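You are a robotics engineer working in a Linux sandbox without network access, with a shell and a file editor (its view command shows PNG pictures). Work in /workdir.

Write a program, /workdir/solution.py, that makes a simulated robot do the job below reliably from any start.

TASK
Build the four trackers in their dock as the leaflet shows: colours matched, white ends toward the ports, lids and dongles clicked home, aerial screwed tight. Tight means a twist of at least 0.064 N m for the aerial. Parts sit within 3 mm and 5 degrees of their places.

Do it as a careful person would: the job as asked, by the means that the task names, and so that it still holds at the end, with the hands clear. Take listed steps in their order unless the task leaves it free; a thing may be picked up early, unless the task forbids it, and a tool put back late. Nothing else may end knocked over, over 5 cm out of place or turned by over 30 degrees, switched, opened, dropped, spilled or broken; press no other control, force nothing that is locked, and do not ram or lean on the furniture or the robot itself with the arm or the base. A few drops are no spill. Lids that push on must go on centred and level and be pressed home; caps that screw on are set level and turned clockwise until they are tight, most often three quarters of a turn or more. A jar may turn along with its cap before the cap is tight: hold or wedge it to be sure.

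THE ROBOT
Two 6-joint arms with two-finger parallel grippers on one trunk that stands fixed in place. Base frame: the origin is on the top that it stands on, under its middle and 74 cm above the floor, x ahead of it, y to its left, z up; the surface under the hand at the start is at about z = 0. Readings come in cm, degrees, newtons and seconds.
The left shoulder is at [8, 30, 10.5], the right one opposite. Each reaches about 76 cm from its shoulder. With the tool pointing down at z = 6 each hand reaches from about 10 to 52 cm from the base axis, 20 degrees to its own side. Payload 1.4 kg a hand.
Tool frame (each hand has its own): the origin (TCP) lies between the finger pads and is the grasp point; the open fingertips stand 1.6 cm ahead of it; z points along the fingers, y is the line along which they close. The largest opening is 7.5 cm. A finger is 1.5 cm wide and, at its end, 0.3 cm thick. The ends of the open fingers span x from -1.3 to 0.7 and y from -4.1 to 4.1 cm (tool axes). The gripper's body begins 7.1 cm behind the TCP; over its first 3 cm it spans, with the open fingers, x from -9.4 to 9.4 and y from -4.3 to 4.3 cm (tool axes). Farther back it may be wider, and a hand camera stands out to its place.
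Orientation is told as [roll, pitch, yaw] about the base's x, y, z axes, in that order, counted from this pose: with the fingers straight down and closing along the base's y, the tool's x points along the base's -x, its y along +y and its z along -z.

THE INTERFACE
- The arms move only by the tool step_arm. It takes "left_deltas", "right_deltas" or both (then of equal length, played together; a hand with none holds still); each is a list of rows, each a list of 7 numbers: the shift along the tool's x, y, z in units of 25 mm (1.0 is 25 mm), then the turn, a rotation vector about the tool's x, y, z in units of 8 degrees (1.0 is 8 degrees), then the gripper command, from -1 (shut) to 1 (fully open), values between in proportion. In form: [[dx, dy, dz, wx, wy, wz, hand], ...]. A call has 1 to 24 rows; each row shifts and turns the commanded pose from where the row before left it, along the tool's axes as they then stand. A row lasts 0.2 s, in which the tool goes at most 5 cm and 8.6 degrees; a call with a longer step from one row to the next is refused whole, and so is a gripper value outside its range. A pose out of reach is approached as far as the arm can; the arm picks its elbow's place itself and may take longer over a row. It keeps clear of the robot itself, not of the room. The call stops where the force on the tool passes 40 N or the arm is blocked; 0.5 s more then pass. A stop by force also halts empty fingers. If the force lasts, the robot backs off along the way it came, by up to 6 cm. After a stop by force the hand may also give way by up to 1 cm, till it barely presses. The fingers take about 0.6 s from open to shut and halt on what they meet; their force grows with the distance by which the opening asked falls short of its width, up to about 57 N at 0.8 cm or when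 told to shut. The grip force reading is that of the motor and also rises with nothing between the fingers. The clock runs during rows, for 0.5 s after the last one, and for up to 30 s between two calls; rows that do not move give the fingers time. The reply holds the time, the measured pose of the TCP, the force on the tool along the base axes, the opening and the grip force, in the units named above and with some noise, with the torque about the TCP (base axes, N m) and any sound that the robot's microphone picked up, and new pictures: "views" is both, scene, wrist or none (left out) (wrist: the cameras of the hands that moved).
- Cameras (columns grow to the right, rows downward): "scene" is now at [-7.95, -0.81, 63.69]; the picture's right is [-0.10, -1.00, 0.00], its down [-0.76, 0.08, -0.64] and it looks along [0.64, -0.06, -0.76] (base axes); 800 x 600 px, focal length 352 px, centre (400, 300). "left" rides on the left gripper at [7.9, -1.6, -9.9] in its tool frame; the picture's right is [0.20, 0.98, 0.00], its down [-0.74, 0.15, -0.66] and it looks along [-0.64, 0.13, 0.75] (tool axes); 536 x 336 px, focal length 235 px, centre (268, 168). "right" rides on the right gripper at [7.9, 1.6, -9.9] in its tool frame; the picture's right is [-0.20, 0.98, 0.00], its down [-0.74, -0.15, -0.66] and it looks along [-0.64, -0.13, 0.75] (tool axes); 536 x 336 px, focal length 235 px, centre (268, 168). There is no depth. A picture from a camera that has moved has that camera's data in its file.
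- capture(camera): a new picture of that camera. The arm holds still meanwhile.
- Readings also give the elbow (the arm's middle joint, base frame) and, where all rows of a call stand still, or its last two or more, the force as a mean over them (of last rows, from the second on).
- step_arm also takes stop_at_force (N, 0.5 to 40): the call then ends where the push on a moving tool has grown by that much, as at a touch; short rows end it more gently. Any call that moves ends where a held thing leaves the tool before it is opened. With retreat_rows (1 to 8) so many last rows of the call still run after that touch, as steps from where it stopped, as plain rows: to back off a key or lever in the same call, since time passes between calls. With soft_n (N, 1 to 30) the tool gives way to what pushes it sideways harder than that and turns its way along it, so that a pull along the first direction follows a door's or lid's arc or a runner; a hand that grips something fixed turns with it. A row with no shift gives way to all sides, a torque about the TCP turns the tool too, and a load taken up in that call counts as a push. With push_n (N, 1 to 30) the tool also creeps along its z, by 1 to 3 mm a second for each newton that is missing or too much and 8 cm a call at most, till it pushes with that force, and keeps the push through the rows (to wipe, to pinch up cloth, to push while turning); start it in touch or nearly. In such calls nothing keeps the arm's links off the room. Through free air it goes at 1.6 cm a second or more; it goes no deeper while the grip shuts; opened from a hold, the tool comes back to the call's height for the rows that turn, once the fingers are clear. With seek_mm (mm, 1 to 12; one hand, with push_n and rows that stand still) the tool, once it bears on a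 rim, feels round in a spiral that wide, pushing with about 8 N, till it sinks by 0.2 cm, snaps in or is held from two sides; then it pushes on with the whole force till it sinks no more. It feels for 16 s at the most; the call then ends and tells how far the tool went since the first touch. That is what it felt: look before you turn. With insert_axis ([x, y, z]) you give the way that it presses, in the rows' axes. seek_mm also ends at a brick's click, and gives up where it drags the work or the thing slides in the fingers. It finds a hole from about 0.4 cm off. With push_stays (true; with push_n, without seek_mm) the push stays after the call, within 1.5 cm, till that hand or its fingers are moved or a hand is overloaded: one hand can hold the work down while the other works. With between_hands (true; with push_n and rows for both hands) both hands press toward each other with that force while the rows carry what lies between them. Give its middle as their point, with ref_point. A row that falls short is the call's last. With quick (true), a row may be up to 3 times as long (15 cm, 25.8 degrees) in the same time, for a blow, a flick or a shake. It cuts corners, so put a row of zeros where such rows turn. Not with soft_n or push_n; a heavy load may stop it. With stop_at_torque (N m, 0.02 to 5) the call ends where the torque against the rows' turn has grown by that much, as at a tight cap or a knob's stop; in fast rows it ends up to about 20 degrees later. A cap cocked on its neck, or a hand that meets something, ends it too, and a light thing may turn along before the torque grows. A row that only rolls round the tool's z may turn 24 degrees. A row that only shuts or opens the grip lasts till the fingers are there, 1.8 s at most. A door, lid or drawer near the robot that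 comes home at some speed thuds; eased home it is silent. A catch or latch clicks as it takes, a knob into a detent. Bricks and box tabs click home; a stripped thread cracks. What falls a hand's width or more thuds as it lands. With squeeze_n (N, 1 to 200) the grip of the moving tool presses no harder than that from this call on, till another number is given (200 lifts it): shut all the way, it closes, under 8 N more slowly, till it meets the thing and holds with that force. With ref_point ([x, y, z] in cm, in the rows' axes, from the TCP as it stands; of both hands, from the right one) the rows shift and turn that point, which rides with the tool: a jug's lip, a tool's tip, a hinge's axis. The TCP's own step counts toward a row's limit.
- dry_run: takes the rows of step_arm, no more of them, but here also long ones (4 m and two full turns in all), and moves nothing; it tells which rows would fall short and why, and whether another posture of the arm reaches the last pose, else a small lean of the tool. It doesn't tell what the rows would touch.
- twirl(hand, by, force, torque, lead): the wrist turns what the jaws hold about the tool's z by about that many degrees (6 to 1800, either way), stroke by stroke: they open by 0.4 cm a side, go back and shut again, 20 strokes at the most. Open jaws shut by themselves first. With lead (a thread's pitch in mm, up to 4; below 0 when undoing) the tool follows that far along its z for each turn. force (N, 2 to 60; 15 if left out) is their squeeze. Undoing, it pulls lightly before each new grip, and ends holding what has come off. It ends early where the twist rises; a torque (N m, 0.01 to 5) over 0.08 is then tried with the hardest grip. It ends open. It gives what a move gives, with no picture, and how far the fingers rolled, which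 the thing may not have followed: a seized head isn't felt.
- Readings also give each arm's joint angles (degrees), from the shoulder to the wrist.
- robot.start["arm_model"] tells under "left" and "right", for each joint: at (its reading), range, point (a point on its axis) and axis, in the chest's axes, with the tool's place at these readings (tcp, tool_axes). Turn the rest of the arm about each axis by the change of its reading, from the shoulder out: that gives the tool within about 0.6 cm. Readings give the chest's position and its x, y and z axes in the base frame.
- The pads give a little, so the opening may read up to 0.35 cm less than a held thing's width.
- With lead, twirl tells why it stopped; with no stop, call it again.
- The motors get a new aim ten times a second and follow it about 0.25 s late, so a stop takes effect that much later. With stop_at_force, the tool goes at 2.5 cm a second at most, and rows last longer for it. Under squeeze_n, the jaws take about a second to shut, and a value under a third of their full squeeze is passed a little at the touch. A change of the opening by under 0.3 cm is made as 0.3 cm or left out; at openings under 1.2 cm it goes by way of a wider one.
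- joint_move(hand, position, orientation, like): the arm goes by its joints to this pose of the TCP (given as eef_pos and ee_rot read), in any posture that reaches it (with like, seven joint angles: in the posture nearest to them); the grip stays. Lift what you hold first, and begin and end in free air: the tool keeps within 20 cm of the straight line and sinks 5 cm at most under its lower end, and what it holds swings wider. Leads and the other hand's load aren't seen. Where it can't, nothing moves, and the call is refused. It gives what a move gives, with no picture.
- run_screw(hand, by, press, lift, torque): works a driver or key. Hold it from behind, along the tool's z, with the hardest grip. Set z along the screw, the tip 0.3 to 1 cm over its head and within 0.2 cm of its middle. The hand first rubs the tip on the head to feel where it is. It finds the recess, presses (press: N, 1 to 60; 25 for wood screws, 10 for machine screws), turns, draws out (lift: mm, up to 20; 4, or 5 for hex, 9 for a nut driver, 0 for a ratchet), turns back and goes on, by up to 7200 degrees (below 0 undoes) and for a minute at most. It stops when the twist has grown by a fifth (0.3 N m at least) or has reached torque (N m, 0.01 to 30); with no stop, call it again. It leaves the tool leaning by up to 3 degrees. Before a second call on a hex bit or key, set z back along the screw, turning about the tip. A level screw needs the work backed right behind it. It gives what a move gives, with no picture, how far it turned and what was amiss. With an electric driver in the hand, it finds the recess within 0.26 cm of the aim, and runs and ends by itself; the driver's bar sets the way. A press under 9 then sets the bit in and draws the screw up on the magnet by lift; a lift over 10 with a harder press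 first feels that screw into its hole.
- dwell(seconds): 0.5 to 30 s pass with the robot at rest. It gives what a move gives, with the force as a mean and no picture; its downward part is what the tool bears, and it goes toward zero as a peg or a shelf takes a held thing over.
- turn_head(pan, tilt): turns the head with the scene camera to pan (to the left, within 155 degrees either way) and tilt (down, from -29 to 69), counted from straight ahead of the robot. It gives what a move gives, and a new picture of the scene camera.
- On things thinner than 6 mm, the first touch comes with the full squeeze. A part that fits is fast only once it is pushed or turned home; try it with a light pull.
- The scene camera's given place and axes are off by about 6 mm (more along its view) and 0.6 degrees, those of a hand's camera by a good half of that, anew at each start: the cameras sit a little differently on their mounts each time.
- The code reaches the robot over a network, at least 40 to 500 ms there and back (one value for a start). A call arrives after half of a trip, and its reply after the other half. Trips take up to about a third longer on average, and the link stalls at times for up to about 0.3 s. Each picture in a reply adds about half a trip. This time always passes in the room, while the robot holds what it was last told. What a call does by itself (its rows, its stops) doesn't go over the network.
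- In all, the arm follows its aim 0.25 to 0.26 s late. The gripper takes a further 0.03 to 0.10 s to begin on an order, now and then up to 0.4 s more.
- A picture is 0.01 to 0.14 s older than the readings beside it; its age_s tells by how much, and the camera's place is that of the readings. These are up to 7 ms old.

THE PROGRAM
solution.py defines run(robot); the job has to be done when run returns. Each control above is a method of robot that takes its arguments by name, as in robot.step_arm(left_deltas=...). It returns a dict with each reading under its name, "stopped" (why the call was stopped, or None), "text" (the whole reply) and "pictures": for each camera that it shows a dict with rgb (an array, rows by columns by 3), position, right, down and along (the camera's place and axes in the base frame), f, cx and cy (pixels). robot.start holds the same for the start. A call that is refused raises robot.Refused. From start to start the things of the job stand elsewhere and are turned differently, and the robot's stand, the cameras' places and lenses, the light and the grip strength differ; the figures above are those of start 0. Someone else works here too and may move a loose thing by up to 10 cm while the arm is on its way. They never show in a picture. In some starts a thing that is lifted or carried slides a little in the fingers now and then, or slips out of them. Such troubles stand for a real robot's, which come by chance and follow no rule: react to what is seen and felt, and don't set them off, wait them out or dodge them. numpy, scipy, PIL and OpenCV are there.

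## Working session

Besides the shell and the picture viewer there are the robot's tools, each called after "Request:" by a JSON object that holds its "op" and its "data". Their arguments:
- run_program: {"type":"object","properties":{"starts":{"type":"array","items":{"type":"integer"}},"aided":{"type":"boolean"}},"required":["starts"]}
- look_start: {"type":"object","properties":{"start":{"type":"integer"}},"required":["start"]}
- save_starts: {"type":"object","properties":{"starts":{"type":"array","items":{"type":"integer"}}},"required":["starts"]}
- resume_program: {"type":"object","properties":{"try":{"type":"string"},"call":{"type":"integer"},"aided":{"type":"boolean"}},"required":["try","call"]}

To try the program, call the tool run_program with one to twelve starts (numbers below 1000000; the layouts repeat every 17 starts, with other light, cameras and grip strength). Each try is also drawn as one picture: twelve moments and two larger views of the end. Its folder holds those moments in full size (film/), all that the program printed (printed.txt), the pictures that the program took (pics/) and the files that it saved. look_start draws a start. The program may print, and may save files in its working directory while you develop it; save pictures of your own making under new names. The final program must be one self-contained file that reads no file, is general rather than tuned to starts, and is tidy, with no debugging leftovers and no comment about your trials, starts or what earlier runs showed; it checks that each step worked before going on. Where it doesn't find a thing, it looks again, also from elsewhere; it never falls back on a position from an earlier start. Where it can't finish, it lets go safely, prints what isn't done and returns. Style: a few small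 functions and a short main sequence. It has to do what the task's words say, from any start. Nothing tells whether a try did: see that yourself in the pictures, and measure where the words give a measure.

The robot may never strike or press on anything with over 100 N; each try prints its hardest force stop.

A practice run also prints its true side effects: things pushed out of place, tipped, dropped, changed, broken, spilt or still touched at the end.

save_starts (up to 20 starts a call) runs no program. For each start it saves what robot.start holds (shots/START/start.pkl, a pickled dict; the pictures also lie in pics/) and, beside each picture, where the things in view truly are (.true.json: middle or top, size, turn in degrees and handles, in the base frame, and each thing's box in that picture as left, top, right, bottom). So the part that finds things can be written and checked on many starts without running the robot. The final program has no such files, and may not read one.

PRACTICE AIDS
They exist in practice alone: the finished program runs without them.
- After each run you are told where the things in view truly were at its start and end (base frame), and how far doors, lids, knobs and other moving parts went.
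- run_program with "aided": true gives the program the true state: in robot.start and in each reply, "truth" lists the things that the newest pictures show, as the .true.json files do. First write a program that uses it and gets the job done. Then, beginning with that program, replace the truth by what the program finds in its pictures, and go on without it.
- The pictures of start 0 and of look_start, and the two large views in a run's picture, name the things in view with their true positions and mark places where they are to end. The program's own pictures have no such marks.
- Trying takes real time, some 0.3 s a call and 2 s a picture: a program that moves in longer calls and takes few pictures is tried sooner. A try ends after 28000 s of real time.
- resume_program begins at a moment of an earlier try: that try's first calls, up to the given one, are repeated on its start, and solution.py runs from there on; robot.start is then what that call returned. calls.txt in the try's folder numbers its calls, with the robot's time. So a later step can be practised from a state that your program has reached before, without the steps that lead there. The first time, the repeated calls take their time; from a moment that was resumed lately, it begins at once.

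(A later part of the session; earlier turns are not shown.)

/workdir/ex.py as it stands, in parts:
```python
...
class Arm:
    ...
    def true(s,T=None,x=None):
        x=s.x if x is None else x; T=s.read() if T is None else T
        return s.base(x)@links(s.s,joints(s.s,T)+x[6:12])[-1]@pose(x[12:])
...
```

```bash
cd /workdir && cat geo.py arm.py parts.py
```

```text
import cv2
import numpy as np
from scipy.spatial.transform import Rotation

inv, norm = np.linalg.inv, np.linalg.norm
np.set_printoptions(precision=3, suppress=True, linewidth=170)


def shift(x=0., y=0., z=0.):
    T = np.eye(4)
    T[:3, 3] = x, y, z
    return T


def turn(axis, degrees):
    c, s = np.cos(np.radians(degrees)), np.sin(np.radians(degrees))
    i, j = {'x': (1, 2), 'y': (2, 0), 'z': (0, 1)}[axis]
    T = np.eye(4)
    T[i, i], T[i, j], T[j, i], T[j, j] = c, -s, s, c
    return T


def pose(v):
    T = shift(*v[:3])
    T[:3, :3] = cv2.Rodrigues(np.array(v[3:], float))[0]
    return T


def vector(T):
    return np.r_[T[:3, 3], Rotation.from_matrix(T[:3, :3]).as_rotvec()]


def apply(T, points):
    return np.asarray(points) @ T[:3, :3].T + T[:3, 3]


def unit(v):
    return v / np.maximum(norm(v, axis=-1, keepdims=True), 1e-9)


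def yaw_of(T):
    return np.degrees(np.arctan2(T[1, 0], T[0, 0]))


SIDE = {'left': 1, 'right': -1}
DOWN = turn('y', 180)
MOUNT = {'left': shift(7.93, -1.655, -9.91) @ turn('x', -10) @ turn('y', -40) @ turn('z', 74.56),
         'right': shift(7.91, 1.655, -9.97) @ turn('x', 10) @ turn('y', -40) @ turn('z', 105.3)}
FINGER = np.array([[.69, .01, 1.547], [.619, .296, 1.481], [.642, .751, -1.172], [.649, 3.061, -6.719],
                   [-.61, -.024, 1.459], [-8.391, .381, -6.885], [.92, .3, -6.7]])


class Prism:
    def __init__(self, kind, colour, x, y, half_x, half_y, z0, z1, corner=0.):
        self.kind, self.colour = kind, np.array(colour, float)
        if corner:
            a = np.radians([q + k for q in (0, 90, 180, 270) for k in (0, 18, 36, 54, 72, 90)])
            signs = np.repeat([[1, 1], [-1, 1], [-1, -1], [1, -1]], 6, 0)
            ring = signs * [half_x - corner, half_y - corner] + corner * np.c_[np.cos(a), np.sin(a)]
            ring = ring[norm(ring - np.roll(ring, 1, 0), axis=1) > 1e-6]
        else:
            ring = np.array([[1, 1], [-1, 1], [-1, -1], [1, -1]]) * [half_x, half_y]
        ring = ring + [x, y]
        after = np.roll(ring, -1, 0)
        out = unit((after - ring)[:, ::-1] * [1, -1])
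        self.normals = np.vstack([np.c_[out, np.zeros(len(out))], [0, 0, 1], [0, 0, -1]])
        self.offsets = np.r_[(out * ring).sum(1), z1, -z0]
        self.lines = [(np.r_[a, z], np.r_[b, z]) for a, b in zip(ring, after) for z in ([z1] if kind == 'paint' else [z0, z1])]
        if kind != 'paint':
            self.lines += [(np.r_[a, z0], np.r_[a, z1]) for a in ring]

    def span(self, eye, rays):
        slope = rays @ self.normals.T
        t = (self.offsets - self.normals @ eye) / np.where(abs(slope) < 1e-9, 1e-9, slope)
        enter, leave = np.where(slope < 0, t, -1e9), np.where(slope < 0, 1e9, t)
        return enter.max(1), leave.min(1), self.normals[enter.argmax(1)], -self.normals[leave.argmin(1)]


class Model:
    def __init__(self, *prisms, step=.25):
        self.prisms = prisms
        points, tangents = [], []
        for a, b in (line for p in prisms for line in p.lines):
            length = norm(b - a)
            n = int(min(length / step, 8 + length))
            for t in (np.arange(n) + .5) / n if n else [.5] * int(length > .1):
                points.append(a + t * (b - a))
                tangents.append((b - a) / length)
        self.points, self.tangents = np.array(points), np.array(tangents)

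    def cast(self, T, eye, rays):
        eye, rays = apply(inv(T), eye), rays @ T[:3, :3]
        depth, colour, normal = np.full(len(rays), 1e6), np.ones((len(rays), 3)), np.zeros((len(rays), 3))
        for p in self.prisms:
            t0, t1, n0, n1 = p.span(eye, rays)
            if p.kind == 'solid':
                hit = (t0 < t1) & (0 < t0) & (t0 < depth)
                depth[hit], normal[hit] = t0[hit], n0[hit]
            else:
                hit = (t0 <= depth + 1e-3) & (depth - 1e-3 <= t1)
                if p.kind == 'hole':
                    depth[hit], normal[hit] = t1[hit], n1[hit]
            colour[hit] = p.colour
        return depth, colour * (.55 + .45 * np.maximum(normal @ T[2, :3], 0))[:, None]


def render(scene, eye, rays):
    depth, colour = np.full(len(rays), 1e5), np.ones((len(rays), 3))
    for model, T in scene:
        d, c = model.cast(T, eye, rays)
        colour[d < depth], depth = c[d < depth], np.minimum(d, depth)
    return depth, colour


class Shot:
    def __init__(self, picture, T, white=None):
        self.raw = picture['rgb']
        rgb = picture['rgb'].astype(np.float32)
        if white is None:
            few = rgb[::4, ::4].reshape(-1, 3)
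            pale = few[few.min(1) > .72 * few.max(1)]
            white = np.median(pale[pale.sum(1) > np.percentile(pale.sum(1), 55)], 0)
        self.white, self.rgb, self.T = white, rgb / white.astype(np.float32), T
        self.f, self.centre = picture['f'], np.array([picture['cx'], picture['cy']]) - .5
        self.free = np.zeros(rgb.shape[:2], np.float32)
        self.free[3:-3, 3:-3] = 1

    def pixels(self, points):
        p = apply(inv(self.T), points)
        return p[..., :2] / np.maximum(p[..., 2:], .5) * self.f + self.centre

    def rays(self, uv):
        return unit(np.c_[(uv - self.centre) / self.f, np.ones(len(uv))]) @ self.T[:3, :3].T

    def hide(self, points, margin=5):
        hull = cv2.convexHull(self.pixels(points).round().astype(np.int32))
        cv2.fillConvexPoly(self.free, hull, 0)
        cv2.polylines(self.free, [hull], True, 0, margin)

    def hide_hand(self, tool, width):
        for s in (-1, 1):
            finger = apply(tool, FINGER * [1, s, 1] + [0, s * width / 2, 0])
            self.hide(finger[[0, 1, 2, 4, 5, 6]])
            self.hide(finger[[2, 3, 5, 6]])
        self.hide(apply(tool, [[x, y, z] for x, z in ((1, -6.5), (0, -14)) for y in (-6.5, 6.5)]))


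def sample(image, uv):
    flat = uv.reshape(-1, uv.shape[-2], 2).astype(np.float32)
    return cv2.remap(image, flat, None, cv2.INTER_LINEAR).reshape(uv.shape[:-1] + image.shape[2:])


def expected_edges(shot, model, T, others=()):
    eye, points = shot.T[:3, 3], apply(T, model.points)
    uv = shot.pixels(points)
    keep = np.flatnonzero(sample(shot.free, uv[None])[0] > .99)
    uv, points = uv[keep], points[keep]
    across = unit(shot.pixels(points + .01 * model.tangents[keep] @ T[:3, :3].T) - uv)[:, ::-1] * [1, -1]
    offsets = np.array([-1.6, -.05, .05, 1.6])[:, None, None]
    depth, colour = render([(model, T), *others], eye, shot.rays((uv + offsets * across).reshape(-1, 2)))
    depth, colour = depth.reshape(4, -1), colour.reshape(4, -1, 3)
    step = colour[2] - colour[1]
    good = ((abs(depth[1:3].min(0) - norm(points - eye, axis=1)) < .08) & (norm(step, axis=1) > .15)
            & (norm(colour[3] - colour[0] - step, axis=1) < .3 * norm(step, axis=1)))
    return model.points[keep][good], across[good], step[good]


def find_edges(shot, uv, across, step, reach):
    s = np.arange(-reach - 1.25, reach + 1.26, .25)
    along = across[:, ::-1] * [1, -1]
    line = uv[:, None] + s[:, None] * across[:, None]
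    profile = sum(sample(shot.rgb, line + k * along[:, None]) for k in (-1, 0, 1)) / 3
    change, s = profile[:, 8:] - profile[:, :-8], s[4:-4]
    rise = (change * unit(step)[:, None]).sum(2)
    merit = np.minimum(rise, norm(step, axis=1)[:, None]) + .1 * rise - .5 * np.sqrt(np.maximum((change ** 2).sum(2) - rise ** 2, 0))
    peak = (rise[:, 1:-1] >= rise[:, 2:]) & (rise[:, 1:-1] > rise[:, :-2]) & (sample(shot.free, line)[:, 5:-5] > .99)
    i = np.where(peak, merit[:, 1:-1] * (1 - .4 * (s[1:-1] / reach) ** 2), -1).argmax(1) + 1
    k = np.arange(len(uv))
    window = np.clip(i[:, None] + np.arange(-4, 5), 0, len(s) - 1)
    weight = np.maximum(rise[k[:, None], window] - .6 * rise[k, i][:, None], 1e-9)
    offset = (weight * s[window]).sum(1) / weight.sum(1)
    found = peak[k, i - 1] & (merit[k, i] > .04 + .12 * norm(step, axis=1))
    return uv + offset[:, None] * across, found


def refine(shot, model, T, prior, spread, others=(), reaches=(4, 2, 1.5), edges=expected_edges):
    root = np.diag(1 / np.array(spread, float)) if np.ndim(spread) == 1 else np.linalg.cholesky(inv(spread)).T
    for reach in reaches:
        points, across, step = edges(shot, model, T, others)
        if len(points) < 6:
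            return T, 0., np.zeros((6, 6))
        target, found = find_edges(shot, shot.pixels(apply(T, points)), across, step, reach)
        for scale in np.geomspace(reach / 2, max(.4, reach / 6), 5):
            to_camera = inv(shot.T) @ T
            p = apply(to_camera, points)
            miss = ((shot.pixels(apply(T, points)) - target) * across).sum(1)
            pull = np.c_[across, -(across * p[:, :2]).sum(1) / p[:, 2]] * shot.f / p[:, 2:] @ to_camera[:3, :3]
            J = np.c_[pull, np.cross(points, pull)]
            weight = found / (1 + (miss / scale) ** 2) ** 2 / (2 * scale) ** 2
            information = J.T * weight @ J
            T = T @ pose(-np.linalg.solve(information + root.T @ root, J.T @ (weight * miss) + root.T @ root @ vector(inv(prior) @ T)))
    refine.last = points, miss, found
    return T, np.mean(found & (abs(miss) < .8)), information
from geo import *

UPPER, FORE, BEND = 26.4, np.hypot(24.5, 6), np.degrees(np.arctan2(6, 24.5))
LIMITS = np.array([[-148, -88, 2, -88, 2, -118], [173, 118, 175, 88, 178, 118]])


def links(s, q):
    frames = [shift(6, 30 * s, 10.5) @ turn('z', -s * q[0])]
    for offset, axis, angle in (((2, 0, 0), 'y', q[1]), ((0, 0, UPPER), 'y', q[2]), ((-6, 0, 24.5), 'y', q[3]),
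                                ((0, 0, 7.4), 'x', -s * (q[4] - 90)), ((0, 0, 0), 'z', -s * q[5])):
        frames.append(frames[-1] @ shift(*offset) @ turn(axis, angle))
    return frames + [frames[-1] @ shift(4.4, 0, 16.63)]


def joints(s, T):
    wrist = apply(T, [-4.4, 0, -16.63]) - [6, 30 * s, 10.5]
    swing = np.degrees(np.arctan2(wrist[1], wrist[0]))
    L = turn('z', -swing) @ T
    pitch, lean = np.degrees(np.arctan2(L[0, 2], L[2, 2])) % 360, -np.degrees(np.arcsin(np.clip(L[1, 2], -1, 1)))
    r = np.hypot(*wrist[:2]) - 2 - 7.4 * np.sin(np.radians(pitch))
    z = wrist[2] - 7.4 * np.cos(np.radians(pitch))
    elbow = np.arccos(np.clip((r * r + z * z - UPPER ** 2 - FORE ** 2) / (2 * UPPER * FORE), -1, 1))
    a = np.degrees(np.arctan2(r, z) - np.arctan2(FORE * np.sin(elbow), UPPER + FORE * np.cos(elbow)))
    b = np.degrees(elbow) + BEND
    return np.array([-s * swing, a, b, pitch - a - b, 90 - s * lean, -s * yaw_of(turn('x', -lean) @ turn('y', -pitch) @ L)])


def slack(q):
    return min((q - LIMITS[0]).min(), (LIMITS[1] - q).min(), q[2] - BEND - 8)


def between(A, B, t):
    T = A @ pose(vector(inv(A) @ B) * t)
    return T


def apart(A, B):
    v = vector(inv(A) @ B)
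    return norm(v[:3]), np.degrees(norm(v[3:]))


def straight(A, B, step=2.5, angle=6.):
    d, a = apart(A, B)
    n = max(1, int(np.ceil(max(d / step, a / angle))))
    return [between(A, B, i / n) for i in range(1, n + 1)]
from geo import *
HUE={'red':(.72,.14,.14),'yellow':(1.0,.82,.14),'green':(.16,.62,.27),'blue':(.22,.36,.9)}
GREY=(.62,.68,.78); H=2.5
BAYS=dict(zip(HUE,(-10.5,-3.5,3.5,10.5)))
pr=[Prism('solid',GREY,0,0,14.46,6.485,-H,0,.5)]
for c,x in BAYS.items():
    pr+=[Prism('paint',HUE[c],x+s*1.425,4.4,.37,1.195,-.01,0) for s in(-1,1)]
    pr+=[Prism('paint',HUE[c],x,-5.9,2.19,.39,-.01,0),Prism('paint',(1.1,1.15,1.2),x,1.345,.815,.267,-.01,0),
         Prism('hole',(.55,.6,.69),x,-2.2,2.25,3.04,-.5,0),Prism('hole',(.12,.12,.12),x,4.4,.625,.254,-1.2,0)]
DOCK=Model(*pr,step=.35)
WH=(1.15,1.17,1.22)
def shell(c):
    c=np.array(HUE[c])
    return Model(Prism('solid',c,0,0,2.18,2.99,0,1.49,.3),Prism('solid',c,0,0,1.83,2.66,1.49,1.85,.2),Prism('hole',c*.6,0,-.2,1.555,2.07,.93,1.85),
        Prism('paint',WH,0,2.265,1.225,.3,1.84,1.85),Prism('paint',(.08,.3,.14),0,-.2,1.19,1.7,.92,.93))
SHELL={c:shell(c) for c in HUE}
BATTERY=Model(Prism('solid',(.25,.26,.3),0,-.44,1.48,1.54,0,1.57),Prism('solid',WH,0,1.54,1.48,.44,0,1.57))
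LID=Model(Prism('solid',(.16,.16,.18),0,0,2.18,2.98,0,1.41,.3),Prism('paint',(.35,.37,.43),0,0,1.12,1.12,1.4,1.41,1.12),Prism('paint',WH,0,0,.33,.33,1.4,1.41,.33))
DONGLE={c:Model(Prism('solid',HUE[c],0,0,.885,.56,-1.1,2.2,.15),Prism('solid',(.55,.57,.6),0,0,.59,.21,-2.2,-1.1)) for c in HUE}
```

```bash
cd /workdir && cat ex.py ex2.py t6.py vis.py solution.py
```

```text
"""experiment helper: calibrated arms, uses truth for first guesses"""
import pickle, time, sys, os
from arm import *
from parts import *
from t6 import mount, overlay
from vis import save
SKIP=('left_','right_','time','chest','head','left joints','right joints')
def down(p,yaw=0,tilt=0,roll=0): return shift(*p)@turn('z',yaw)@DOWN@turn('y',tilt)@turn('x',roll)
BODY=np.array([[0,4,1.6],[0,-4,1.6]]+[[x,y,-7.1] for x in(-9.4,9.4) for y in(-4.3,4.3)])
class World:
    def __init__(s,robot,state=None):
        s.rb=robot; s.r=robot.start; s.log=[]
        s.arms={h:Arm(s,h) for h in SIDE}
        if state:
            st=pickle.load(open(state,'rb')); s.dock=st['dock']
            for h,a in s.arms.items(): a.x,a.mount=st[h]
        else:
            for h,a in s.arms.items(): a.mount=mount(s.r,h)
            s.dock=s.truth('dock'); s.dock[2,3]=H
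    def keep(s,name): pickle.dump({'dock':s.dock,**{h:(a.x,a.mount) for h,a in s.arms.items()}},open(name,'wb'))
    def thing(s,name,near=None):
        L=[t for t in s.r['truth'] if name in t['name']]
        if near is not None: L.sort(key=lambda t:norm(np.array(t['centre'][:2])-near[:2]))
        return L[0] if L else None
    def truth(s,name,near=None):
        t=s.thing(name,near); return shift(*t['centre'])@turn('z',t['yaw'])
    def rel(s,name,near=None):
        t=s.thing(name,near)
        if t is None: return None
        d=s.thing('dock'); T=inv(s.truth('dock'))@s.truth(name,near)
        return name,T[:2,3].round(2).tolist(),t['centre'][2],round(yaw_of(T)),t['tilt'],t['foot_top_z']
    def dump(s): pickle.dump(s.log,open('log.pkl','wb'))
class Arm:
    def __init__(s,w,h):
        s.w,s.h,s.s=w,h,SIDE[h]; s.x=np.zeros(18); s.cmd=s.read(); r=w.r
        s.g=-1 if r[h+'_grip_force']>1.5 else min(1,r[h+'_width']/3.75-1)
    def read(s):
        r=s.w.r; T=shift(*r[s.h+'_eef_pos']); a=r[s.h+'_ee_rot']
        return T@turn('z',a[2])@turn('y',a[1])@turn('x',a[0])@DOWN
    def base(s,x): B=shift(6,30*s.s,10.5); return B@pose(x[:6])@inv(B)
    def true(s,T=None,x=None):
        x=s.x if x is None else x; T=s.read() if T is None else T
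        return s.base(x)@links(s.s,joints(s.s,T)+x[6:12])[-1]@pose(x[12:])
    def q(s,T): return joints(s.s,inv(s.base(s.x))@T@inv(pose(s.x[12:])))-s.x[6:12]
    def aim(s,T): return links(s.s,s.q(T))[-1]
    def show(s,tag=''):
        r=s.w.r; h=s.h; print(tag,'t',r['time'],s.true()[:3,3].round(2),'F',r[h+'_force'],'M',r[h+'_moment'],'w',r[h+'_width'],r[h+'_grip_force'],r['stopped'],[l for l in r['text'].split('\n') if not l.startswith(SKIP)])
    def play(s,path,hold=0,**kw):
        rows=[]
        for T in path:
            v=vector(inv(s.cmd)@T); rows.append([*map(float,v[:3]/2.5),*map(float,np.degrees(v[3:])/8),s.g]); s.cmd=T
        rows+=[[0]*6+[s.g]]*hold
        for i in range(0,len(rows),24):
            k=dict(kw)
            if i+24<len(rows): k.pop('views',None)
            s.w.r=s.w.rb.step_arm(**{s.h+'_deltas':rows[i:i+24]},**k)
            if s.w.r['stopped'] or 'out of reach' in s.w.r['text']: s.show('STOP'); s.cmd=s.read(); break
        if kw.get('push_n') or kw.get('soft_n'): s.cmd=s.read()
        return s.w.r
    def line(s,T,step=2.5,**kw): return s.play(straight(s.cmd,s.aim(T),step),**kw)
    def jpath(s,T):
        qa,qb=joints(s.s,s.cmd),s.q(T); n=1
        while True:
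            P=[links(s.s,qa+(qb-qa)*i/n)[-1] for i in range(n+1)]
            if all(apart(a,b)[0]<3 and apart(a,b)[1]<7 for a,b in zip(P,P[1:])): return P[1:]
            n+=1+n//6
    def jmove(s,T,**kw): return s.play(s.jpath(T),**kw)
    def settle(s,T,tol=.05,n=6,gain=1.):
        A=s.aim(T)
        for i in range(n):
            tip=shift(0,0,1.5); e=vector(inv(s.read()@tip)@A@tip)
            if norm(e[:3])<tol and norm(e[3:])<.012: break
            s.play([s.cmd@tip@pose(gain*e)@inv(tip)])
        return i,vector(inv(s.read())@A)
    def grip(s,g,**kw): s.g=g; return s.play([],hold=1,**kw)
    def opening(s,w,**kw): return s.grip(w/3.75-1,**kw)
    def shot(s,tag='',fresh=True):
        if fresh or s.h not in s.w.r['pictures']: s.w.r=s.w.rb.capture(camera=s.h)
        r=s.w.r; p=r['pictures'][s.h]; tool=s.true()
        sh=Shot(p,tool@s.mount); sh.hide_hand(tool,r[s.h+'_width']); sh.tool=tool; sh.read=s.read()
        s.w.log.append(dict(tag=tag,h=s.h,pic=p,tool=tool,mount=s.mount,width=r[s.h+'_width'],truth=r.get('truth'),dock=s.w.dock)); return sh
def coarse_dock(sh,W):
    P,ac,step=expected_edges(sh,DOCK,W); k=norm(step-step.mean(1)[:,None],axis=1)>.2
    g=np.stack(np.meshgrid(*[np.arange(-2.4,2.41,.2)]*2,[0],[0],[0],np.radians([-3,0,3])),-1).reshape(-1,6)
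    uv=np.array([sh.pixels(apply(W@pose(v),P[k])) for v in g]); w=unit(step[k]-step[k].mean(1)[:,None])
    sc=((sample(sh.rgb,uv+3*ac[k])-sample(sh.rgb,uv-3*ac[k]))*w).sum(2).mean(1)
    return refine(sh,DOCK,W@pose(g[sc.argmax()]),W,[2,2,1,.06,.06,.06],reaches=(7,4,2,1.5))
def calibrate(w,N=8):
    from scipy.optimize import least_squares
    rng=np.random.default_rng(1); c=w.dock[:3,3]; obs=[]
    for h,a in w.arms.items():
        a.jmove(down([30,22*a.s,13])); n=0
        for it in range(20000):
            p=c+[rng.uniform(-18,18),rng.uniform(-22,22),0]; p[2]=rng.uniform(7,14)
            B=down(p,rng.uniform(-180,180),rng.normal(0,14),rng.normal(0,12))
            if slack(a.q(B))<3: continue
            Pc=apply(inv(B@MOUNT[h]),c)
            if Pc[2]<0 or abs(Pc[0]/Pc[2])>.5 or not -.5<Pc[1]/Pc[2]<-.1: continue
            P=a.jpath(B); pts=np.vstack([apply(T,BODY) for T in P])
            if pts[:,2].min()<4.6 or pts[:,0].max()>46 or np.hypot(pts[:,0],pts[:,1]).min()<9 or (pts[:,1]<-38).any(): continue
            if np.hypot(pts[:,0]-6,abs(pts[:,1])-30).min()<9: continue
            a.play(P,views='wrist'); sh=a.shot('cal',False); T,q,I=coarse_dock(sh,w.dock); n+=1
            if q>.6: obs.append((a,sh.read,inv(T)@sh.tool))
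            if n>=N: break
        a.jmove(down([25,22*a.s,14])); a.jmove(down([22,42*a.s,16],60*a.s))
    sp=np.r_[.3,.3,.3,.015,.015,.005,.5,.7,1,1.5,2.5,2.5,.04,.04,.04,.003,.003,.003]
    def res(z):
        X=dict(zip(SIDE,z[3:].reshape(2,18)*sp)); D=w.dock@pose([z[0],z[1],0,0,0,z[2]*.02])
        return np.r_[np.concatenate([vector(inv(D@rel)@a.true(rd,X[a.h]))/[.07,.07,.05,.002,.002,.002] for a,rd,rel in obs]),z[:2]/.05,z[2:]]
    r=least_squares(res,np.zeros(39),loss='soft_l1',f_scale=2)
    for a,x in zip(w.arms.values(),r.x[3:].reshape(2,18)): a.x=x*sp; print(a.h,a.x.round(3))
    w.dock=w.dock@pose([r.x[0],r.x[1],0,0,0,r.x[2]*.02]); print('cal',len(obs),np.abs(r.fun[:-39]).mean())
from ex import *
TIP=shift(0,0,1.55)
def f3(v,k=1): return np.round(np.array(v)*k,2).tolist()
def err(A,B):
    v=vector(inv(A)@B); return 'mm %s deg %s'%(np.round(v[:3]*10,1).tolist(),np.degrees(v[3:]).round(1).tolist())
def grasp(z,yaw=0,tilt=0,x=0,y=0): return shift(x,y,z)@turn('z',yaw)@DOWN@turn('y',tilt)@inv(TIP)
def dither(a,T,amp=.3,n=10,**kw):
    A=a.aim(T); d=np.array([1,1,1,.06,.06,.1])
    return a.play(straight(a.cmd,A)+[A@pose(d*amp*(1-i/n)*(-1)**i*np.array([1,1,1,1,-1,1])) for i in range(n)]+[A],**kw)
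def sweep(sh,model,T,r=1.2,others=()):
    P,ac,step=expected_edges(sh,model,T,others)
    g=np.stack(np.meshgrid(*[np.arange(-r,r+.01,.1)]*2,[0]),-1).reshape(-1,3)
    uv=sh.pixels(apply(T,P)[None]+g[:,None])
    sc=np.minimum(((sample(sh.rgb,uv+2*ac)-sample(sh.rgb,uv-2*ac))*unit(step)).sum(2),.5*norm(step,axis=1)).mean(1)
    return shift(*g[sc.argmax()])@T
def locate(a,model,T,tag='',fresh=True,r=1.5):
    sh=a.shot(tag,fresh); T1,q,_=refine(sh,model,sweep(sh,model,T,r),T,[1,1,.15,.01,.01,.1],reaches=(4,2,1.5))
    a.w.ims.append(overlay(sh,T1,1)); print(tag,'q %.2f'%q,err(T,T1)); return T1
def pick(a,model,T,G,width,squeeze=25,tag='pick'):
    a.g=min(1,(width+1.6)/3.75-1); a.jmove(shift(0,0,7)@T@G); a.line(shift(0,0,2.5)@T@G,views='wrist')
    T=locate(a,model,T,tag,False)
    dither(a,shift(0,0,1.5)@T@G,views='wrist'); T=locate(a,model,T,tag,False,.4)
    a.line(T@G,step=.5)
    for k in range(4):
        dz=(a.true()@TIP)[2,3]-(T@G@TIP)[2,3]
        if abs(dz)<.12: break
        a.play([shift(0,0,-dz*.8)@a.cmd])
    print(' at grasp',err(T@G,a.true()))
    a.grip(-1,squeeze_n=squeeze); a.show(' shut'); v=vector(inv(a.true())@T@G); held=shift(v[0],0,v[2])@inv(G)
    a.line(shift(0,0,2)@T@G,step=1,views='wrist'); return inhand(a,model,held,a.shot('held',False))
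def inhand(a,model,held,sh,spread=(.3,.3,.3,.05,.05,.05),reaches=(6,3,1.5)):
    T,q,_=refine(sh,model,sh.tool@held,sh.tool@held,spread,reaches=reaches); a.w.ims.append(overlay(sh,T,1))
    print(' inhand q %.2f'%q,err(sh.tool@held,T)); return inv(sh.tool)@T
def see_dock(a,sh,others=(),model=DOCK):
    w=a.w; D=sweep(sh,model,w.dock,.8,others); D,q,I=refine(sh,model,D,w.dock,[.5,.5,.2,.01,.01,.02],others,reaches=(4,2,1.5))
    w.ims.append(overlay(sh,D,1)); print(' dock q %.2f'%q,err(w.dock,D)); return D
def fin(w,cols=4):
    w.dump()
    if w.ims: save(w.ims[-16:],'ims.png',cols)
def about(c,R): return shift(*c)@R@shift(*-np.array(c))
def corner(a,goal,held,half,depth,sg,dip=.22,o=.2,over=.35,pre=.55,female=False,**kw):
    sx,sy=sg; c=(sx*half[0],sy*half[1],0); k=-1 if female else 1
    R=lambda t: about(c,turn('y',t*sx*min(8,np.degrees(dip/2/half[0])))@turn('x',-t*sy*min(8,np.degrees(dip/2/half[1]))))
    P=lambda s,z,t: a.aim(goal@shift(k*sx*s,k*sy*s,z)@R(t)@inv(held))
    W=[P(-o,depth+.5,1),P(-o,depth-dip-pre,1),P(over,depth-dip-pre,1),P(over*.6,-pre,0),P(0,-pre,0)]
    path=straight(a.cmd,W[0])+[W[0]]
    for A,B,n in zip(W,W[1:],(5,5,4,2)): path+=[between(A,B,(i+1)/n) for i in range(n)]
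    return a.play(path,**kw)
def over(a,M,held,goal,z,others=()):
    w=a.w; a.line(w.dock@goal@shift(0,0,z)@inv(held),views='wrist'); sh=a.shot('over',False)
    held=inhand(a,M,held,sh,reaches=(5,3,1.5)); return held,see_dock(a,sh,[(M,sh.tool@held)]+[(m,w.dock@T) for m,T in others])
def carry(a,held,goal,z=4):
    a.line(shift(0,0,4)@a.true()); a.jmove(shift(0,0,z)@a.w.dock@goal@inv(held))
def choose(a,T,goal,z,yaws=(0,90,180,270),tilts=(0,)):
    best=max((min(slack(a.q(shift(0,0,5)@T@grasp(z,y,t))),slack(a.q(shift(0,0,4)@a.w.dock@goal@grasp(z,y,t))),8)-.05*abs(t),y,t) for y in yaws for t in tilts); print(best); return best[1:]
import ex2,builtins
OUT=open('o.txt','w',buffering=1)
def say(*a): builtins.print(*a,file=OUT)

def jac(s,q):
    F=links(s,q); p=F[-1][:3,3]; ax=[-s*F[0][:3,2],F[1][:3,1],F[2][:3,1],F[3][:3,1],-s*F[4][:3,0],-s*F[5][:3,2]]
    return np.array([np.r_[np.cross(z,p-f[:3,3])/100,z] for z,f in zip(ax,F)]).T
def stiff(a,tag=''):
    q=joints(a.s,a.read()); r=a.w.r; tau=jac(a.s,q).T@np.r_[r[a.h+'_force'],r[a.h+'_moment']]; d=np.radians(q-joints(a.s,a.cmd))
    say(tag,'F',r[a.h+'_force'],'z %.2f'%a.true()[2,3],'tau',tau.round(2),'dq',np.degrees(d).round(1),'k',(tau/d).round(0),[l for l in r['text'].split('\n') if not l.startswith(SKIP)],r['stopped'])
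KP=np.array([80,80,80,10,10,10.])
def loaded(a,T,F,at=None):
    A=a.aim(T); q=joints(a.s,A); r=np.zeros(3) if at is None else (np.array(at)-T[:3,3])/100
    return links(a.s,q+np.degrees(jac(a.s,q).T@np.r_[F,np.cross(r,F)]/KP))[-1]
LAG=np.array([.24,.55,.35,.27,.4,.35]); SIDEQ=np.array([1.5,0,0,0,1.5,1.5])
def said(w): return [l for l in w.r['text'].split('\n') if not l.startswith(SKIP)]
def qf(a,T,F=(0,0,0),at=None):
    q=a.q(T); r=np.zeros(3) if at is None else (np.array(at)-T[:3,3])/100
    return q+np.degrees(jac(a.s,q).T@np.r_[F,np.cross(r,F)]/KP)
def qplay(a,legs,**kw):
    q=joints(a.s,a.cmd); P=[]
    for q1,n in legs:
        d,an=apart(links(a.s,q)[-1],links(a.s,q1)[-1]); n=max(n,int(d/2.5)+1,int(an/6)+1)
        P+=[links(a.s,q+(q1-q)*(i+1)/n)[-1] for i in range(n)]; q=q1
    return a.play(P,**kw)
def lag0(a,T): return np.clip((a.q(T)-a.q(shift(0,0,1)@T)-SIDEQ)/(2*LAG),-1,1)*LAG
def landlegs(a,T,lag): return [(a.q(shift(0,0,1.5)@T)+SIDEQ+lag,2),(a.q(shift(0,0,.6)@T)+lag,3),(a.q(T)+lag,2)]
def hover(a,T,lag=None,**kw):
    lag=lag0(a,T) if lag is None else lag
    qplay(a,landlegs(a,T,lag),**kw); return lag+.6*(a.q(T)-joints(a.s,a.read()))
def corner2(a,goal,held,half,depth,sg,lag,dip=.22,o=.2,Fl=2.,Fn=2.,female=False,maxtilt=8,**kw):
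    sx,sy=sg; c=(sx*half[0],sy*half[1],0); k=-1 if female else 1
    R=lambda t: about(c,turn('y',t*sx*min(maxtilt,np.degrees(dip/2/half[0])))@turn('x',-t*sy*min(maxtilt,np.degrees(dip/2/half[1]))))
    P=lambda s,z,t: goal@shift(k*sx*s,k*sy*s,z)@R(t)@inv(held); at=goal[:3,3]; d=goal[:3,:3]@[k*sx,k*sy,0]
    legs=landlegs(a,P(-o,depth+.1,1),lag)+[(qf(a,P(-o,depth-dip,1),[0,0,-Fn],at)+lag,3)]
    qplay(a,legs); t1=err(goal@shift(-k*sx*o,-k*sy*o,depth-dip)@R(1),a.true()@held)
    qplay(a,[(qf(a,P(0,depth-dip,1),d*Fl+[0,0,-Fn],at)+lag,5),(qf(a,P(0,0,0),d*Fl/2+[0,0,-Fn-2],at)+lag,5),(qf(a,P(0,0,0),[0,0,-Fn-2],at)+lag,2)],**kw)
    return t1
def anchor(a):
    r=a.w.r; h=a.h; T=a.read()
    a.w.r=a.w.rb.joint_move(hand=h,position=r[h+'_eef_pos'],orientation=r[h+'_ee_rot'],like=r[h+'_joint angles']); a.cmd=T
from geo import *
import pickle,sys,time
from kin import readT, camT, ik
from vis import save
HUE={'red':(.72,.14,.14),'yellow':(1.0,.82,.14),'green':(.16,.62,.27),'blue':(.22,.36,.9)}
GREY=(.62,.68,.78); H=2.6
pr=[Prism('solid',GREY,0,0,14.5,6.5,-H,0,.5)]
for c,x in zip(HUE,(-10.5,-3.5,3.5,10.5)):
    pr+=[Prism('paint',HUE[c],x+s*1.425,4.4,.375,1.2,-.01,0) for s in(-1,1)]
    pr+=[Prism('paint',HUE[c],x,-5.9,2.2,.4,-.01,0),Prism('paint',(1.1,1.15,1.2),x,1.32,.8,.25,-.01,0),
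         Prism('hole',(.55,.6,.69),x,-2.2,2.27,3.07,-.5,0),Prism('hole',(.12,.12,.12),x,4.4,.64,.265,-1.2,0)]
DOCK=Model(*pr,step=.35)
def finger_edges(shot,model,T,others):
    P=[];Dd=[];sg=[]
    for s in(-1,1):
        W=FINGER*[1,s,1]+[0,s*3.75,0]
        for a,b,n,t0,t1 in [(1,2,8,.1,.9),(2,3,8,.1,.55),(4,0,3,.3,.7),(5,4,12,.4,.94),(0,1,1,.5,.5)]:
            for t in np.linspace(t0,t1,n): P.append(W[a]*(1-t)+W[b]*t); Dd.append(s*(W[b]-W[a]))
    P=np.array(P); uv=shot.pixels(apply(T,P))
    ac=unit(shot.pixels(apply(T,P+.01*np.array(Dd)))-uv)[:,::-1]*[1,-1]
    return P,ac,np.full((len(P),3),.5)
def mount(r,h):
    sh=Shot(r['pictures'][h],np.eye(4)); T=inv(MOUNT[h])
    P,ac,_=finger_edges(sh,None,T,())
    c=np.stack(np.meshgrid(*[np.arange(-.7,.71,.07)]*2,np.arange(-1.4,1.5,.2)),-1).reshape(-1,3)
    uv=sh.pixels(apply(T,P)[None]+c[:,None]); g=sh.rgb.mean(2)
    sc=np.clip(sample(g,uv+1.5*ac)-sample(g,uv-1.5*ac),-.4,.4).mean(1); T0=T; T=shift(*c[sc.argmax()])@T
    T,q,_=refine(sh,None,T,T0,[.4,.2,.4,.003,.003,.003],edges=finger_edges,reaches=(2.5,1.5))
    print(h,'mount',vector(inv(MOUNT[h])@inv(T)),q,sc.max())
    return inv(T)
def overlay(sh,T,sc=2):
    im=cv2.resize(sh.raw,None,fx=sc,fy=sc,interpolation=cv2.INTER_CUBIC)
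    P,m,f=refine.last
    for (u,v),a,b in zip(sh.pixels(apply(T,P)),m,f): cv2.circle(im,(int(round((u+.5)*sc-.5)),int(round((v+.5)*sc-.5))),1,(0,255,255) if b and abs(a)<.8 else (255,0,255),-1)
    return im
if __name__=='__main__':
  for st in (1,9):
    log=pickle.load(open(f'runs/005_start{st}/log.pkl','rb'))
    dk=[t for t in log[0][1]['truth'] if 'dock' in t['name']][0]
    W=shift(*dk['centre'][:2],H)@turn('z',dk['yaw']); out=[]; ims=[]; views=[]
    M={h:mount(log[0][1],h) for h in SIDE}
    for i,(t,r) in enumerate(log):
        if t!='cal': continue
        for h,p in r['pictures'].items():
            tool=camT(p)@inv(MOUNT[h]); tool[:3,3]=r[h+'_eef_pos']
            sh=Shot(p,tool@M[h]); sh.hide_hand(tool,r[h+'_width']); t0=time.time()
            # coarse
            P,ac,step=expected_edges(sh,DOCK,W); k=norm(step-step.mean(1)[:,None],axis=1)>.2
            g=np.stack(np.meshgrid(*[np.arange(-2.4,2.41,.2)]*2,[0],[0],[0],np.radians([-3,0,3])),-1).reshape(-1,6)
            uv=np.array([sh.pixels(apply(W@pose(v),P[k])) for v in g]); w=unit(step[k]-step[k].mean(1)[:,None])
            sc=((sample(sh.rgb,uv+3*ac[k])-sample(sh.rgb,uv-3*ac[k]))*w).sum(2).mean(1)
            T,q,I=refine(sh,DOCK,W@pose(g[sc.argmax()]),W,[2,2,1,.06,.06,.06],reaches=(7,4,2,1.5))
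            out.append((h,tool,inv(T)@tool,I,q,i,[readT(x[1],h) for x in log[i-2:i]],r[h+'_moment'],r[h+'_force']))
            views.append([sh,T,T,[2,2,1,.06,.06,.06]])
            if len(out)%14==1: ims.append(overlay(sh,T,1)); print(h,q,vector(inv(W)@T),sh.white,time.time()-t0)
    print(np.sort([o[4] for o in out]).round(2))
    from bund import bundle
    def make(yp,a,bw,bl,yb,cw,cl,yw,ww,wl,y0,hx,hy,dep,px,py,ox,oy,H,pitch):
        pr=[Prism('solid',GREY,0,0,ox,oy,-H,0,.5)]
        for c,x in zip(HUE,pitch*np.array((-1.5,-.5,.5,1.5))):
            pr+=[Prism('paint',HUE[c],x+s*a,yp,bw,bl,-.01,0) for s in(-1,1)]
            pr+=[Prism('paint',HUE[c],x,yb,cw,cl,-.01,0),Prism('paint',(1.1,1.15,1.2),x,yw,ww,wl,-.01,0),
                 Prism('hole',(.55,.6,.69),x,y0,hx,hy,-dep,0),Prism('hole',(.12,.12,.12),x,yp,px,py,-1.2,0)]
        return Model(*pr,step=.35)
    m=bundle(make,dict(yp=4.4,a=1.425,bw=.375,bl=1.2,yb=-5.9,cw=2.2,cl=.4,yw=1.32,ww=.8,wl=.25,y0=-2.2,hx=2.27,hy=3.07,dep=.5,px=.64,py=.265,ox=14.5,oy=6.5,H=2.6,pitch=7),views,fixed=['pitch'])
    out=[(o[0],o[1],inv(v[1])@o[1])+o[3:] for o,v in zip(out,views)]
    pickle.dump((W,out),open(f'cal{st}.pkl','wb'))
  save(ims,cols=3)
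import numpy as np, cv2, pickle
from scipy.spatial.transform import Rotation as Rot
from scipy.optimize import least_squares
np.set_printoptions(precision=3, suppress=True, linewidth=170)
def T_(R=np.eye(3), p=(0,0,0)):
    T=np.eye(4); T[:3,:3]=R; T[:3,3]=p; return T
def Rz(d): return Rot.from_euler('z',d,degrees=True).as_matrix()
def camT(p): 
    R=np.c_[p['right'],p['down'],p['along']]; u,_,v=np.linalg.svd(R)
    return T_(u@v,p['position'])
def ap(T,P): return np.asarray(P)@T[:3,:3].T+T[:3,3]
def proj(p,Pc): return Pc[...,:2]/Pc[...,2:]*p['f']+[p['cx']-.5,p['cy']-.5]
def ex(v): return T_(Rot.from_rotvec(v[3:]).as_matrix(),v[:3])
inv=np.linalg.inv
def samp(img,uv):
    return cv2.remap(img,uv[...,0].astype('f4'),uv[...,1].astype('f4'),cv2.INTER_CUBIC,borderMode=cv2.BORDER_REPLICATE)
def rect(cx,cy,hx,hy,z,n=5,m=0.12):
    P=[];D=[]
    for s in(-1,1):
        for t in np.linspace(-1,1,n):
            P.append([cx+s*hx,cy+t*(hy-m),z]);D.append([0,s,0])
            P.append([cx+t*(hx-m),cy+s*hy,z]);D.append([-s,0,0])
    return np.array(P,float),np.array(D,float)
def search(p,T,P,D,reach):
    img=p['rgb'].astype('f4')
    uv=proj(p,ap(T,P)); t=proj(p,ap(T,P+.01*D))-uv; t/=np.linalg.norm(t,axis=1)[:,None]; n=t[:,::-1]*[1,-1]
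    s=np.arange(-reach-1,reach+1.01,.25)
    pr=sum(samp(img,uv[:,None]+s[None,:,None]*n[:,None]+k*t[:,None]) for k in(-1,0,1))/3
    g=np.linalg.norm(pr[:,6:]-pr[:,:-6],axis=2); s=s[3:-3]
    i=np.clip(g.argmax(1),1,len(s)-2); k=np.arange(len(i))
    a,b,c=g[k,i-1],g[k,i],g[k,i+1]
    o=s[i]+.25*np.clip(.5*(a-c)/np.minimum(a-2*b+c,-1e-6),-1,1)
    h,w=img.shape[:2]
    ok=(b>14)&(uv[:,0]>4)&(uv[:,0]<w-4)&(uv[:,1]>4)&(uv[:,1]<h-4)&(abs(o)<reach-.3)
    return uv+o[:,None]*n,n,ok
def draw(p,pts,sc=3,box=None,cols=None):
    im=cv2.resize(p['rgb'],None,fx=sc,fy=sc,interpolation=cv2.INTER_CUBIC)
    for j,uv in enumerate(pts):
        for u,v in uv:
            if abs(u)<5000 and abs(v)<5000: cv2.circle(im,(int(round((u+.5)*sc-.5)),int(round((v+.5)*sc-.5))),1,[(255,0,255),(0,255,255),(255,255,0),(255,0,0)][j%4],-1)
    if box is not None: im=im[box[1]*sc:box[3]*sc,box[0]*sc:box[2]*sc]
    return im
def save(ims,name='v/a.png',cols=2):
    h=max(i.shape[0] for i in ims); w=max(i.shape[1] for i in ims)
    M=np.zeros((h*((len(ims)+cols-1)//cols),w*cols,3),'u1')
    for k,i in enumerate(ims): M[(k//cols)*h:(k//cols)*h+i.shape[0],(k%cols)*w:(k%cols)*w+i.shape[1]]=i
    cv2.imwrite(name,M[...,::-1])
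import sys
sys.path.insert(0, '/workdir')
from ex2 import *
def run(robot):
    w=World(robot,'/workdir/state1.pkl'); w.ims=[]
    a=w.arms['right']; a.jmove(down([30,-30,14]))
    c=np.array([35.9,-43.7,0])
    for y,z,t,back in((-20,9,0,2),(-60,9,0,1),(-100,9,0,1),(-20,7,20,1),(-25,6.5,0,0)):
        T=shift(*c)@grasp(z,y,t)@shift(-back,0,0)
        a.jmove(shift(0,0,12-z)@T); a.line(T,views='wrist'); a.shot('aerial',False); say(w.thing('aerial'),w.thing('holder'),w.thing('leaflet'))
        a.line(shift(0,0,12-z)@T)
    S=w.dock@shift(0,4.4,0)
    for y,t in((0,15),(-70,20),(60,0),(100,15)):
        T=shift(*S[:3,3])@grasp(2,y,t); 
        if slack(a.q(T))<2: continue
        a.jmove(shift(0,0,7)@T); a.line(T,views='wrist'); a.shot('stud',False); a.line(shift(0,0,7)@T)
    fin(w)
```

View /workdir/start0/pics/000_scene.png

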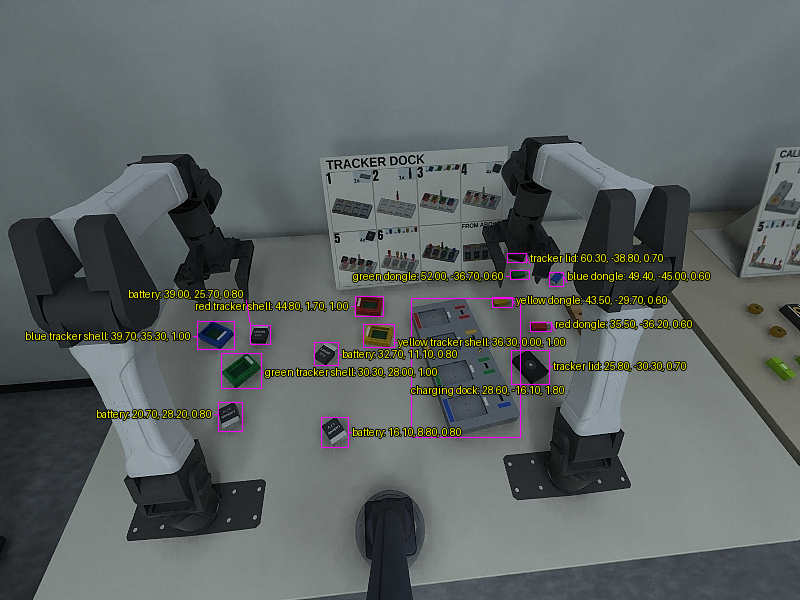

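```bash
cd /workdir && cat bund.py z2.py; cat runs/020_start1/o.txt | cut -c1-900; python3 -c "
import json
for t in json.load(open('shots/0/pics/000_scene.true.json')): print(t)
" | cut -c1-400; ls shots/0 shots/0/pics
```

```text
from geo import *
from scipy.spatial import cKDTree
def bundle(make,m,views,fixed=(),reaches=(3,2,1.5,1.5),sig=.1):
    """views: list of [shot,T,prior,spread,(others),(kwargs)]"""
    m=dict(m); names=[k for k in m if k not in fixed]; m0=dict(m)
    for reach in reaches:
        Hs=np.eye(len(names))/sig**2; g=np.array([(m[k]-m0[k])/sig**2 for k in names]); cache={}; Q=[]; R=[]
        for v in views:
            kw=v[5] if len(v)>5 else {}; key=str(kw)
            if key not in cache:
                M=make(**m,**kw); dP=[]
                for k in names:
                    for e in(1e-5,-1e-5):
                        P=make(**{**m,k:m[k]+e},**kw).points
                        if P.shape==M.points.shape: break
                    dP.append((P-M.points)/e)
                cache[key]=M,np.array(dP),cKDTree(M.points)
            M,dP,tree=cache[key]; sh=v[0]; oth=v[4] if len(v)>4 else ()
            v[1],q,_=refine(sh,M,v[1],v[2],v[3],oth,reaches=(reach,)); T=v[1]; Q.append(q)
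            P,ac,step=expected_edges(sh,M,T,oth)
            if len(P)<6: continue
            tg,f=find_edges(sh,sh.pixels(apply(T,P)),ac,step,reach); idx=tree.query(P)[1]
            C=inv(sh.T)@T; p=apply(C,P); miss=((sh.pixels(apply(T,P))-tg)*ac).sum(1)
            pull=np.c_[ac,-(ac*p[:,:2]).sum(1)/p[:,2]]*sh.f/p[:,2:]@C[:3,:3]
            J=np.c_[pull,np.cross(P,pull)]; K=(dP[:,idx]*pull).sum(2).T; sc=max(.5,reach/2.5)
            w=f/(1+(miss/sc)**2)**2/.8**2; A=J.T*w@J+np.diag(1/np.array(v[3])**2.); B=J.T*w@K
            gp=J.T@(w*miss)+vector(inv(v[2])@T)/np.array(v[3])**2.
            Hs+=K.T*w@K-B.T@np.linalg.solve(A,B); g+=K.T@(w*miss)-B.T@np.linalg.solve(A,gp); R+=list(abs(miss[f]))
        for k,d in zip(names,-np.linalg.solve(Hs,g)): m[k]+=d
    print({k:(round(float(m[k]),3),round(float(s),3)) for k,s in zip(names,np.sqrt(np.diag(inv(Hs))))},'q',np.round(np.mean(Q),3),'med',np.round(np.median(R),3))
    return m
import pickle,sys
from parts import *
from bund import bundle
from t6 import overlay
from vis import save
L=pickle.load(open('runs/006_start1/log.pkl','rb'))
WH=(1.15,1.17,1.22)
def shell(hx,hy,h1,rx,ry,h2,cx,cy,c0,fl,wy,wx,wl,gx,gy,g0,colour='blue'):
    c=HUE[colour]
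    return Model(Prism('solid',c,0,0,hx,hy,0,h1,.3),Prism('solid',c,0,0,rx,ry,h1,h2,.2),Prism('hole',np.array(c)*.6,0,c0,cx,cy,fl,h2),
        Prism('paint',WH,0,wy,wx,wl,h2-.01,h2),Prism('paint',(.08,.3,.14),0,g0,gx,gy,fl-.01,fl))
def battery(hx,hy,h,b):
    return Model(Prism('solid',(.25,.26,.3),0,(b-hy)/2,hx,(b+hy)/2,0,h),Prism('solid',WH,0,(b+hy)/2,hx,(hy-b)/2,0,h))
def lid(hx,hy,h,r,d,y0):
    return Model(Prism('solid',(.16,.16,.18),0,0,hx,hy,0,h,.3),Prism('paint',(.35,.37,.43),0,y0,r,r,h-.01,h,r),Prism('paint',WH,0,y0,d,d,h-.01,h,d))
def dongle(hx,hy,top,b,px,py,bot,colour='blue'):
    return Model(Prism('solid',HUE[colour],0,0,hx,hy,b,top,.15),Prism('solid',(.55,.57,.6),0,0,px,py,bot,b))
def views(key,flat=False):
    V=[]
    for e in L[16:]:
        sh=Shot(e['pic'],e['tool']@e['mount']); sh.hide_hand(e['tool'],e['width'])
        for t in e['truth']:
            if key not in t['name']: continue
            T=shift(*t['centre'][:2],.6 if flat else 0)@turn('z',t['yaw'])@(turn('x',90) if flat else np.eye(4))
            p=apply(inv(sh.T),T[:3,3]); uv=sh.pixels(T[:3,3])
            if p[2]<0 or norm(p)>24 or not(30<uv[0]<506 and 25<uv[1]<310) or sample(sh.free,uv[None,None])[0,0]<1: continue
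            kw={'colour':t['name'].split()[0]} if key in('shell','dongle') else {}
            V.append([sh,T,T,[.4,.4,.08,.006,.006,.05],(),kw])
    return V
if __name__=='__main__':
  ims=[]
  for key,make,m,fixed in [('shell',shell,dict(hx=2.2,hy=3,h1=1.5,rx=1.9,ry=2.7,h2=1.9,cx=1.55,cy=2.05,c0=-.3,fl=.3,wy=2.25,wx=1,wl=.3,gx=1.3,gy=1.8,g0=-.3),[]),
     ('battery',battery,dict(hx=1.5,hy=2,h=1.6,b=1.1),[]),('lid',lid,dict(hx=2.2,hy=3,h=1.4,r=1,d=.3,y0=0),[]),
     ('dongle',dongle,dict(hx=.9,hy=.6,top=2.2,b=-1,px=.6,py=.225,bot=-2.2),['top'])]:
    V=views(key,key=='dongle')
    for v in V: v[1],q,_=refine(v[0],make(**m,**v[5]),v[1],v[2],v[3],reaches=(8,5,3))
    m=bundle(make,m,V,fixed,reaches=(4,3,2,2,1.5,1.5),sig=.2); print(key,len(V))
    D=np.array([vector(inv(v[2])@v[1]) for v in V]); print(D.mean(0),D.std(0))
    V.sort(key=lambda v:norm(v[0].T[:3,3]-v[1][:3,3]))
    for v in V[:12:3]:
        T,q,_=refine(v[0],make(**m,**v[5]),v[1],v[2],v[3],reaches=(1.5,)); im=overlay(v[0],T,3); u,w=(v[0].pixels(T[:3,3])*3).astype(int)
        ims.append(cv2.copyMakeBorder(im,190,190,190,190,0)[w:w+380,u:u+380])
  save(ims,cols=4)
None None None
None None None
None None None
None None None
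None None None
time_s
things
shots/0:
pics
start.pkl

shots/0/pics:
000_left.json
000_left.png
000_left.true.json
000_right.json
000_right.png
000_right.true.json
000_scene.json
000_scene.png
000_scene.true.json
```

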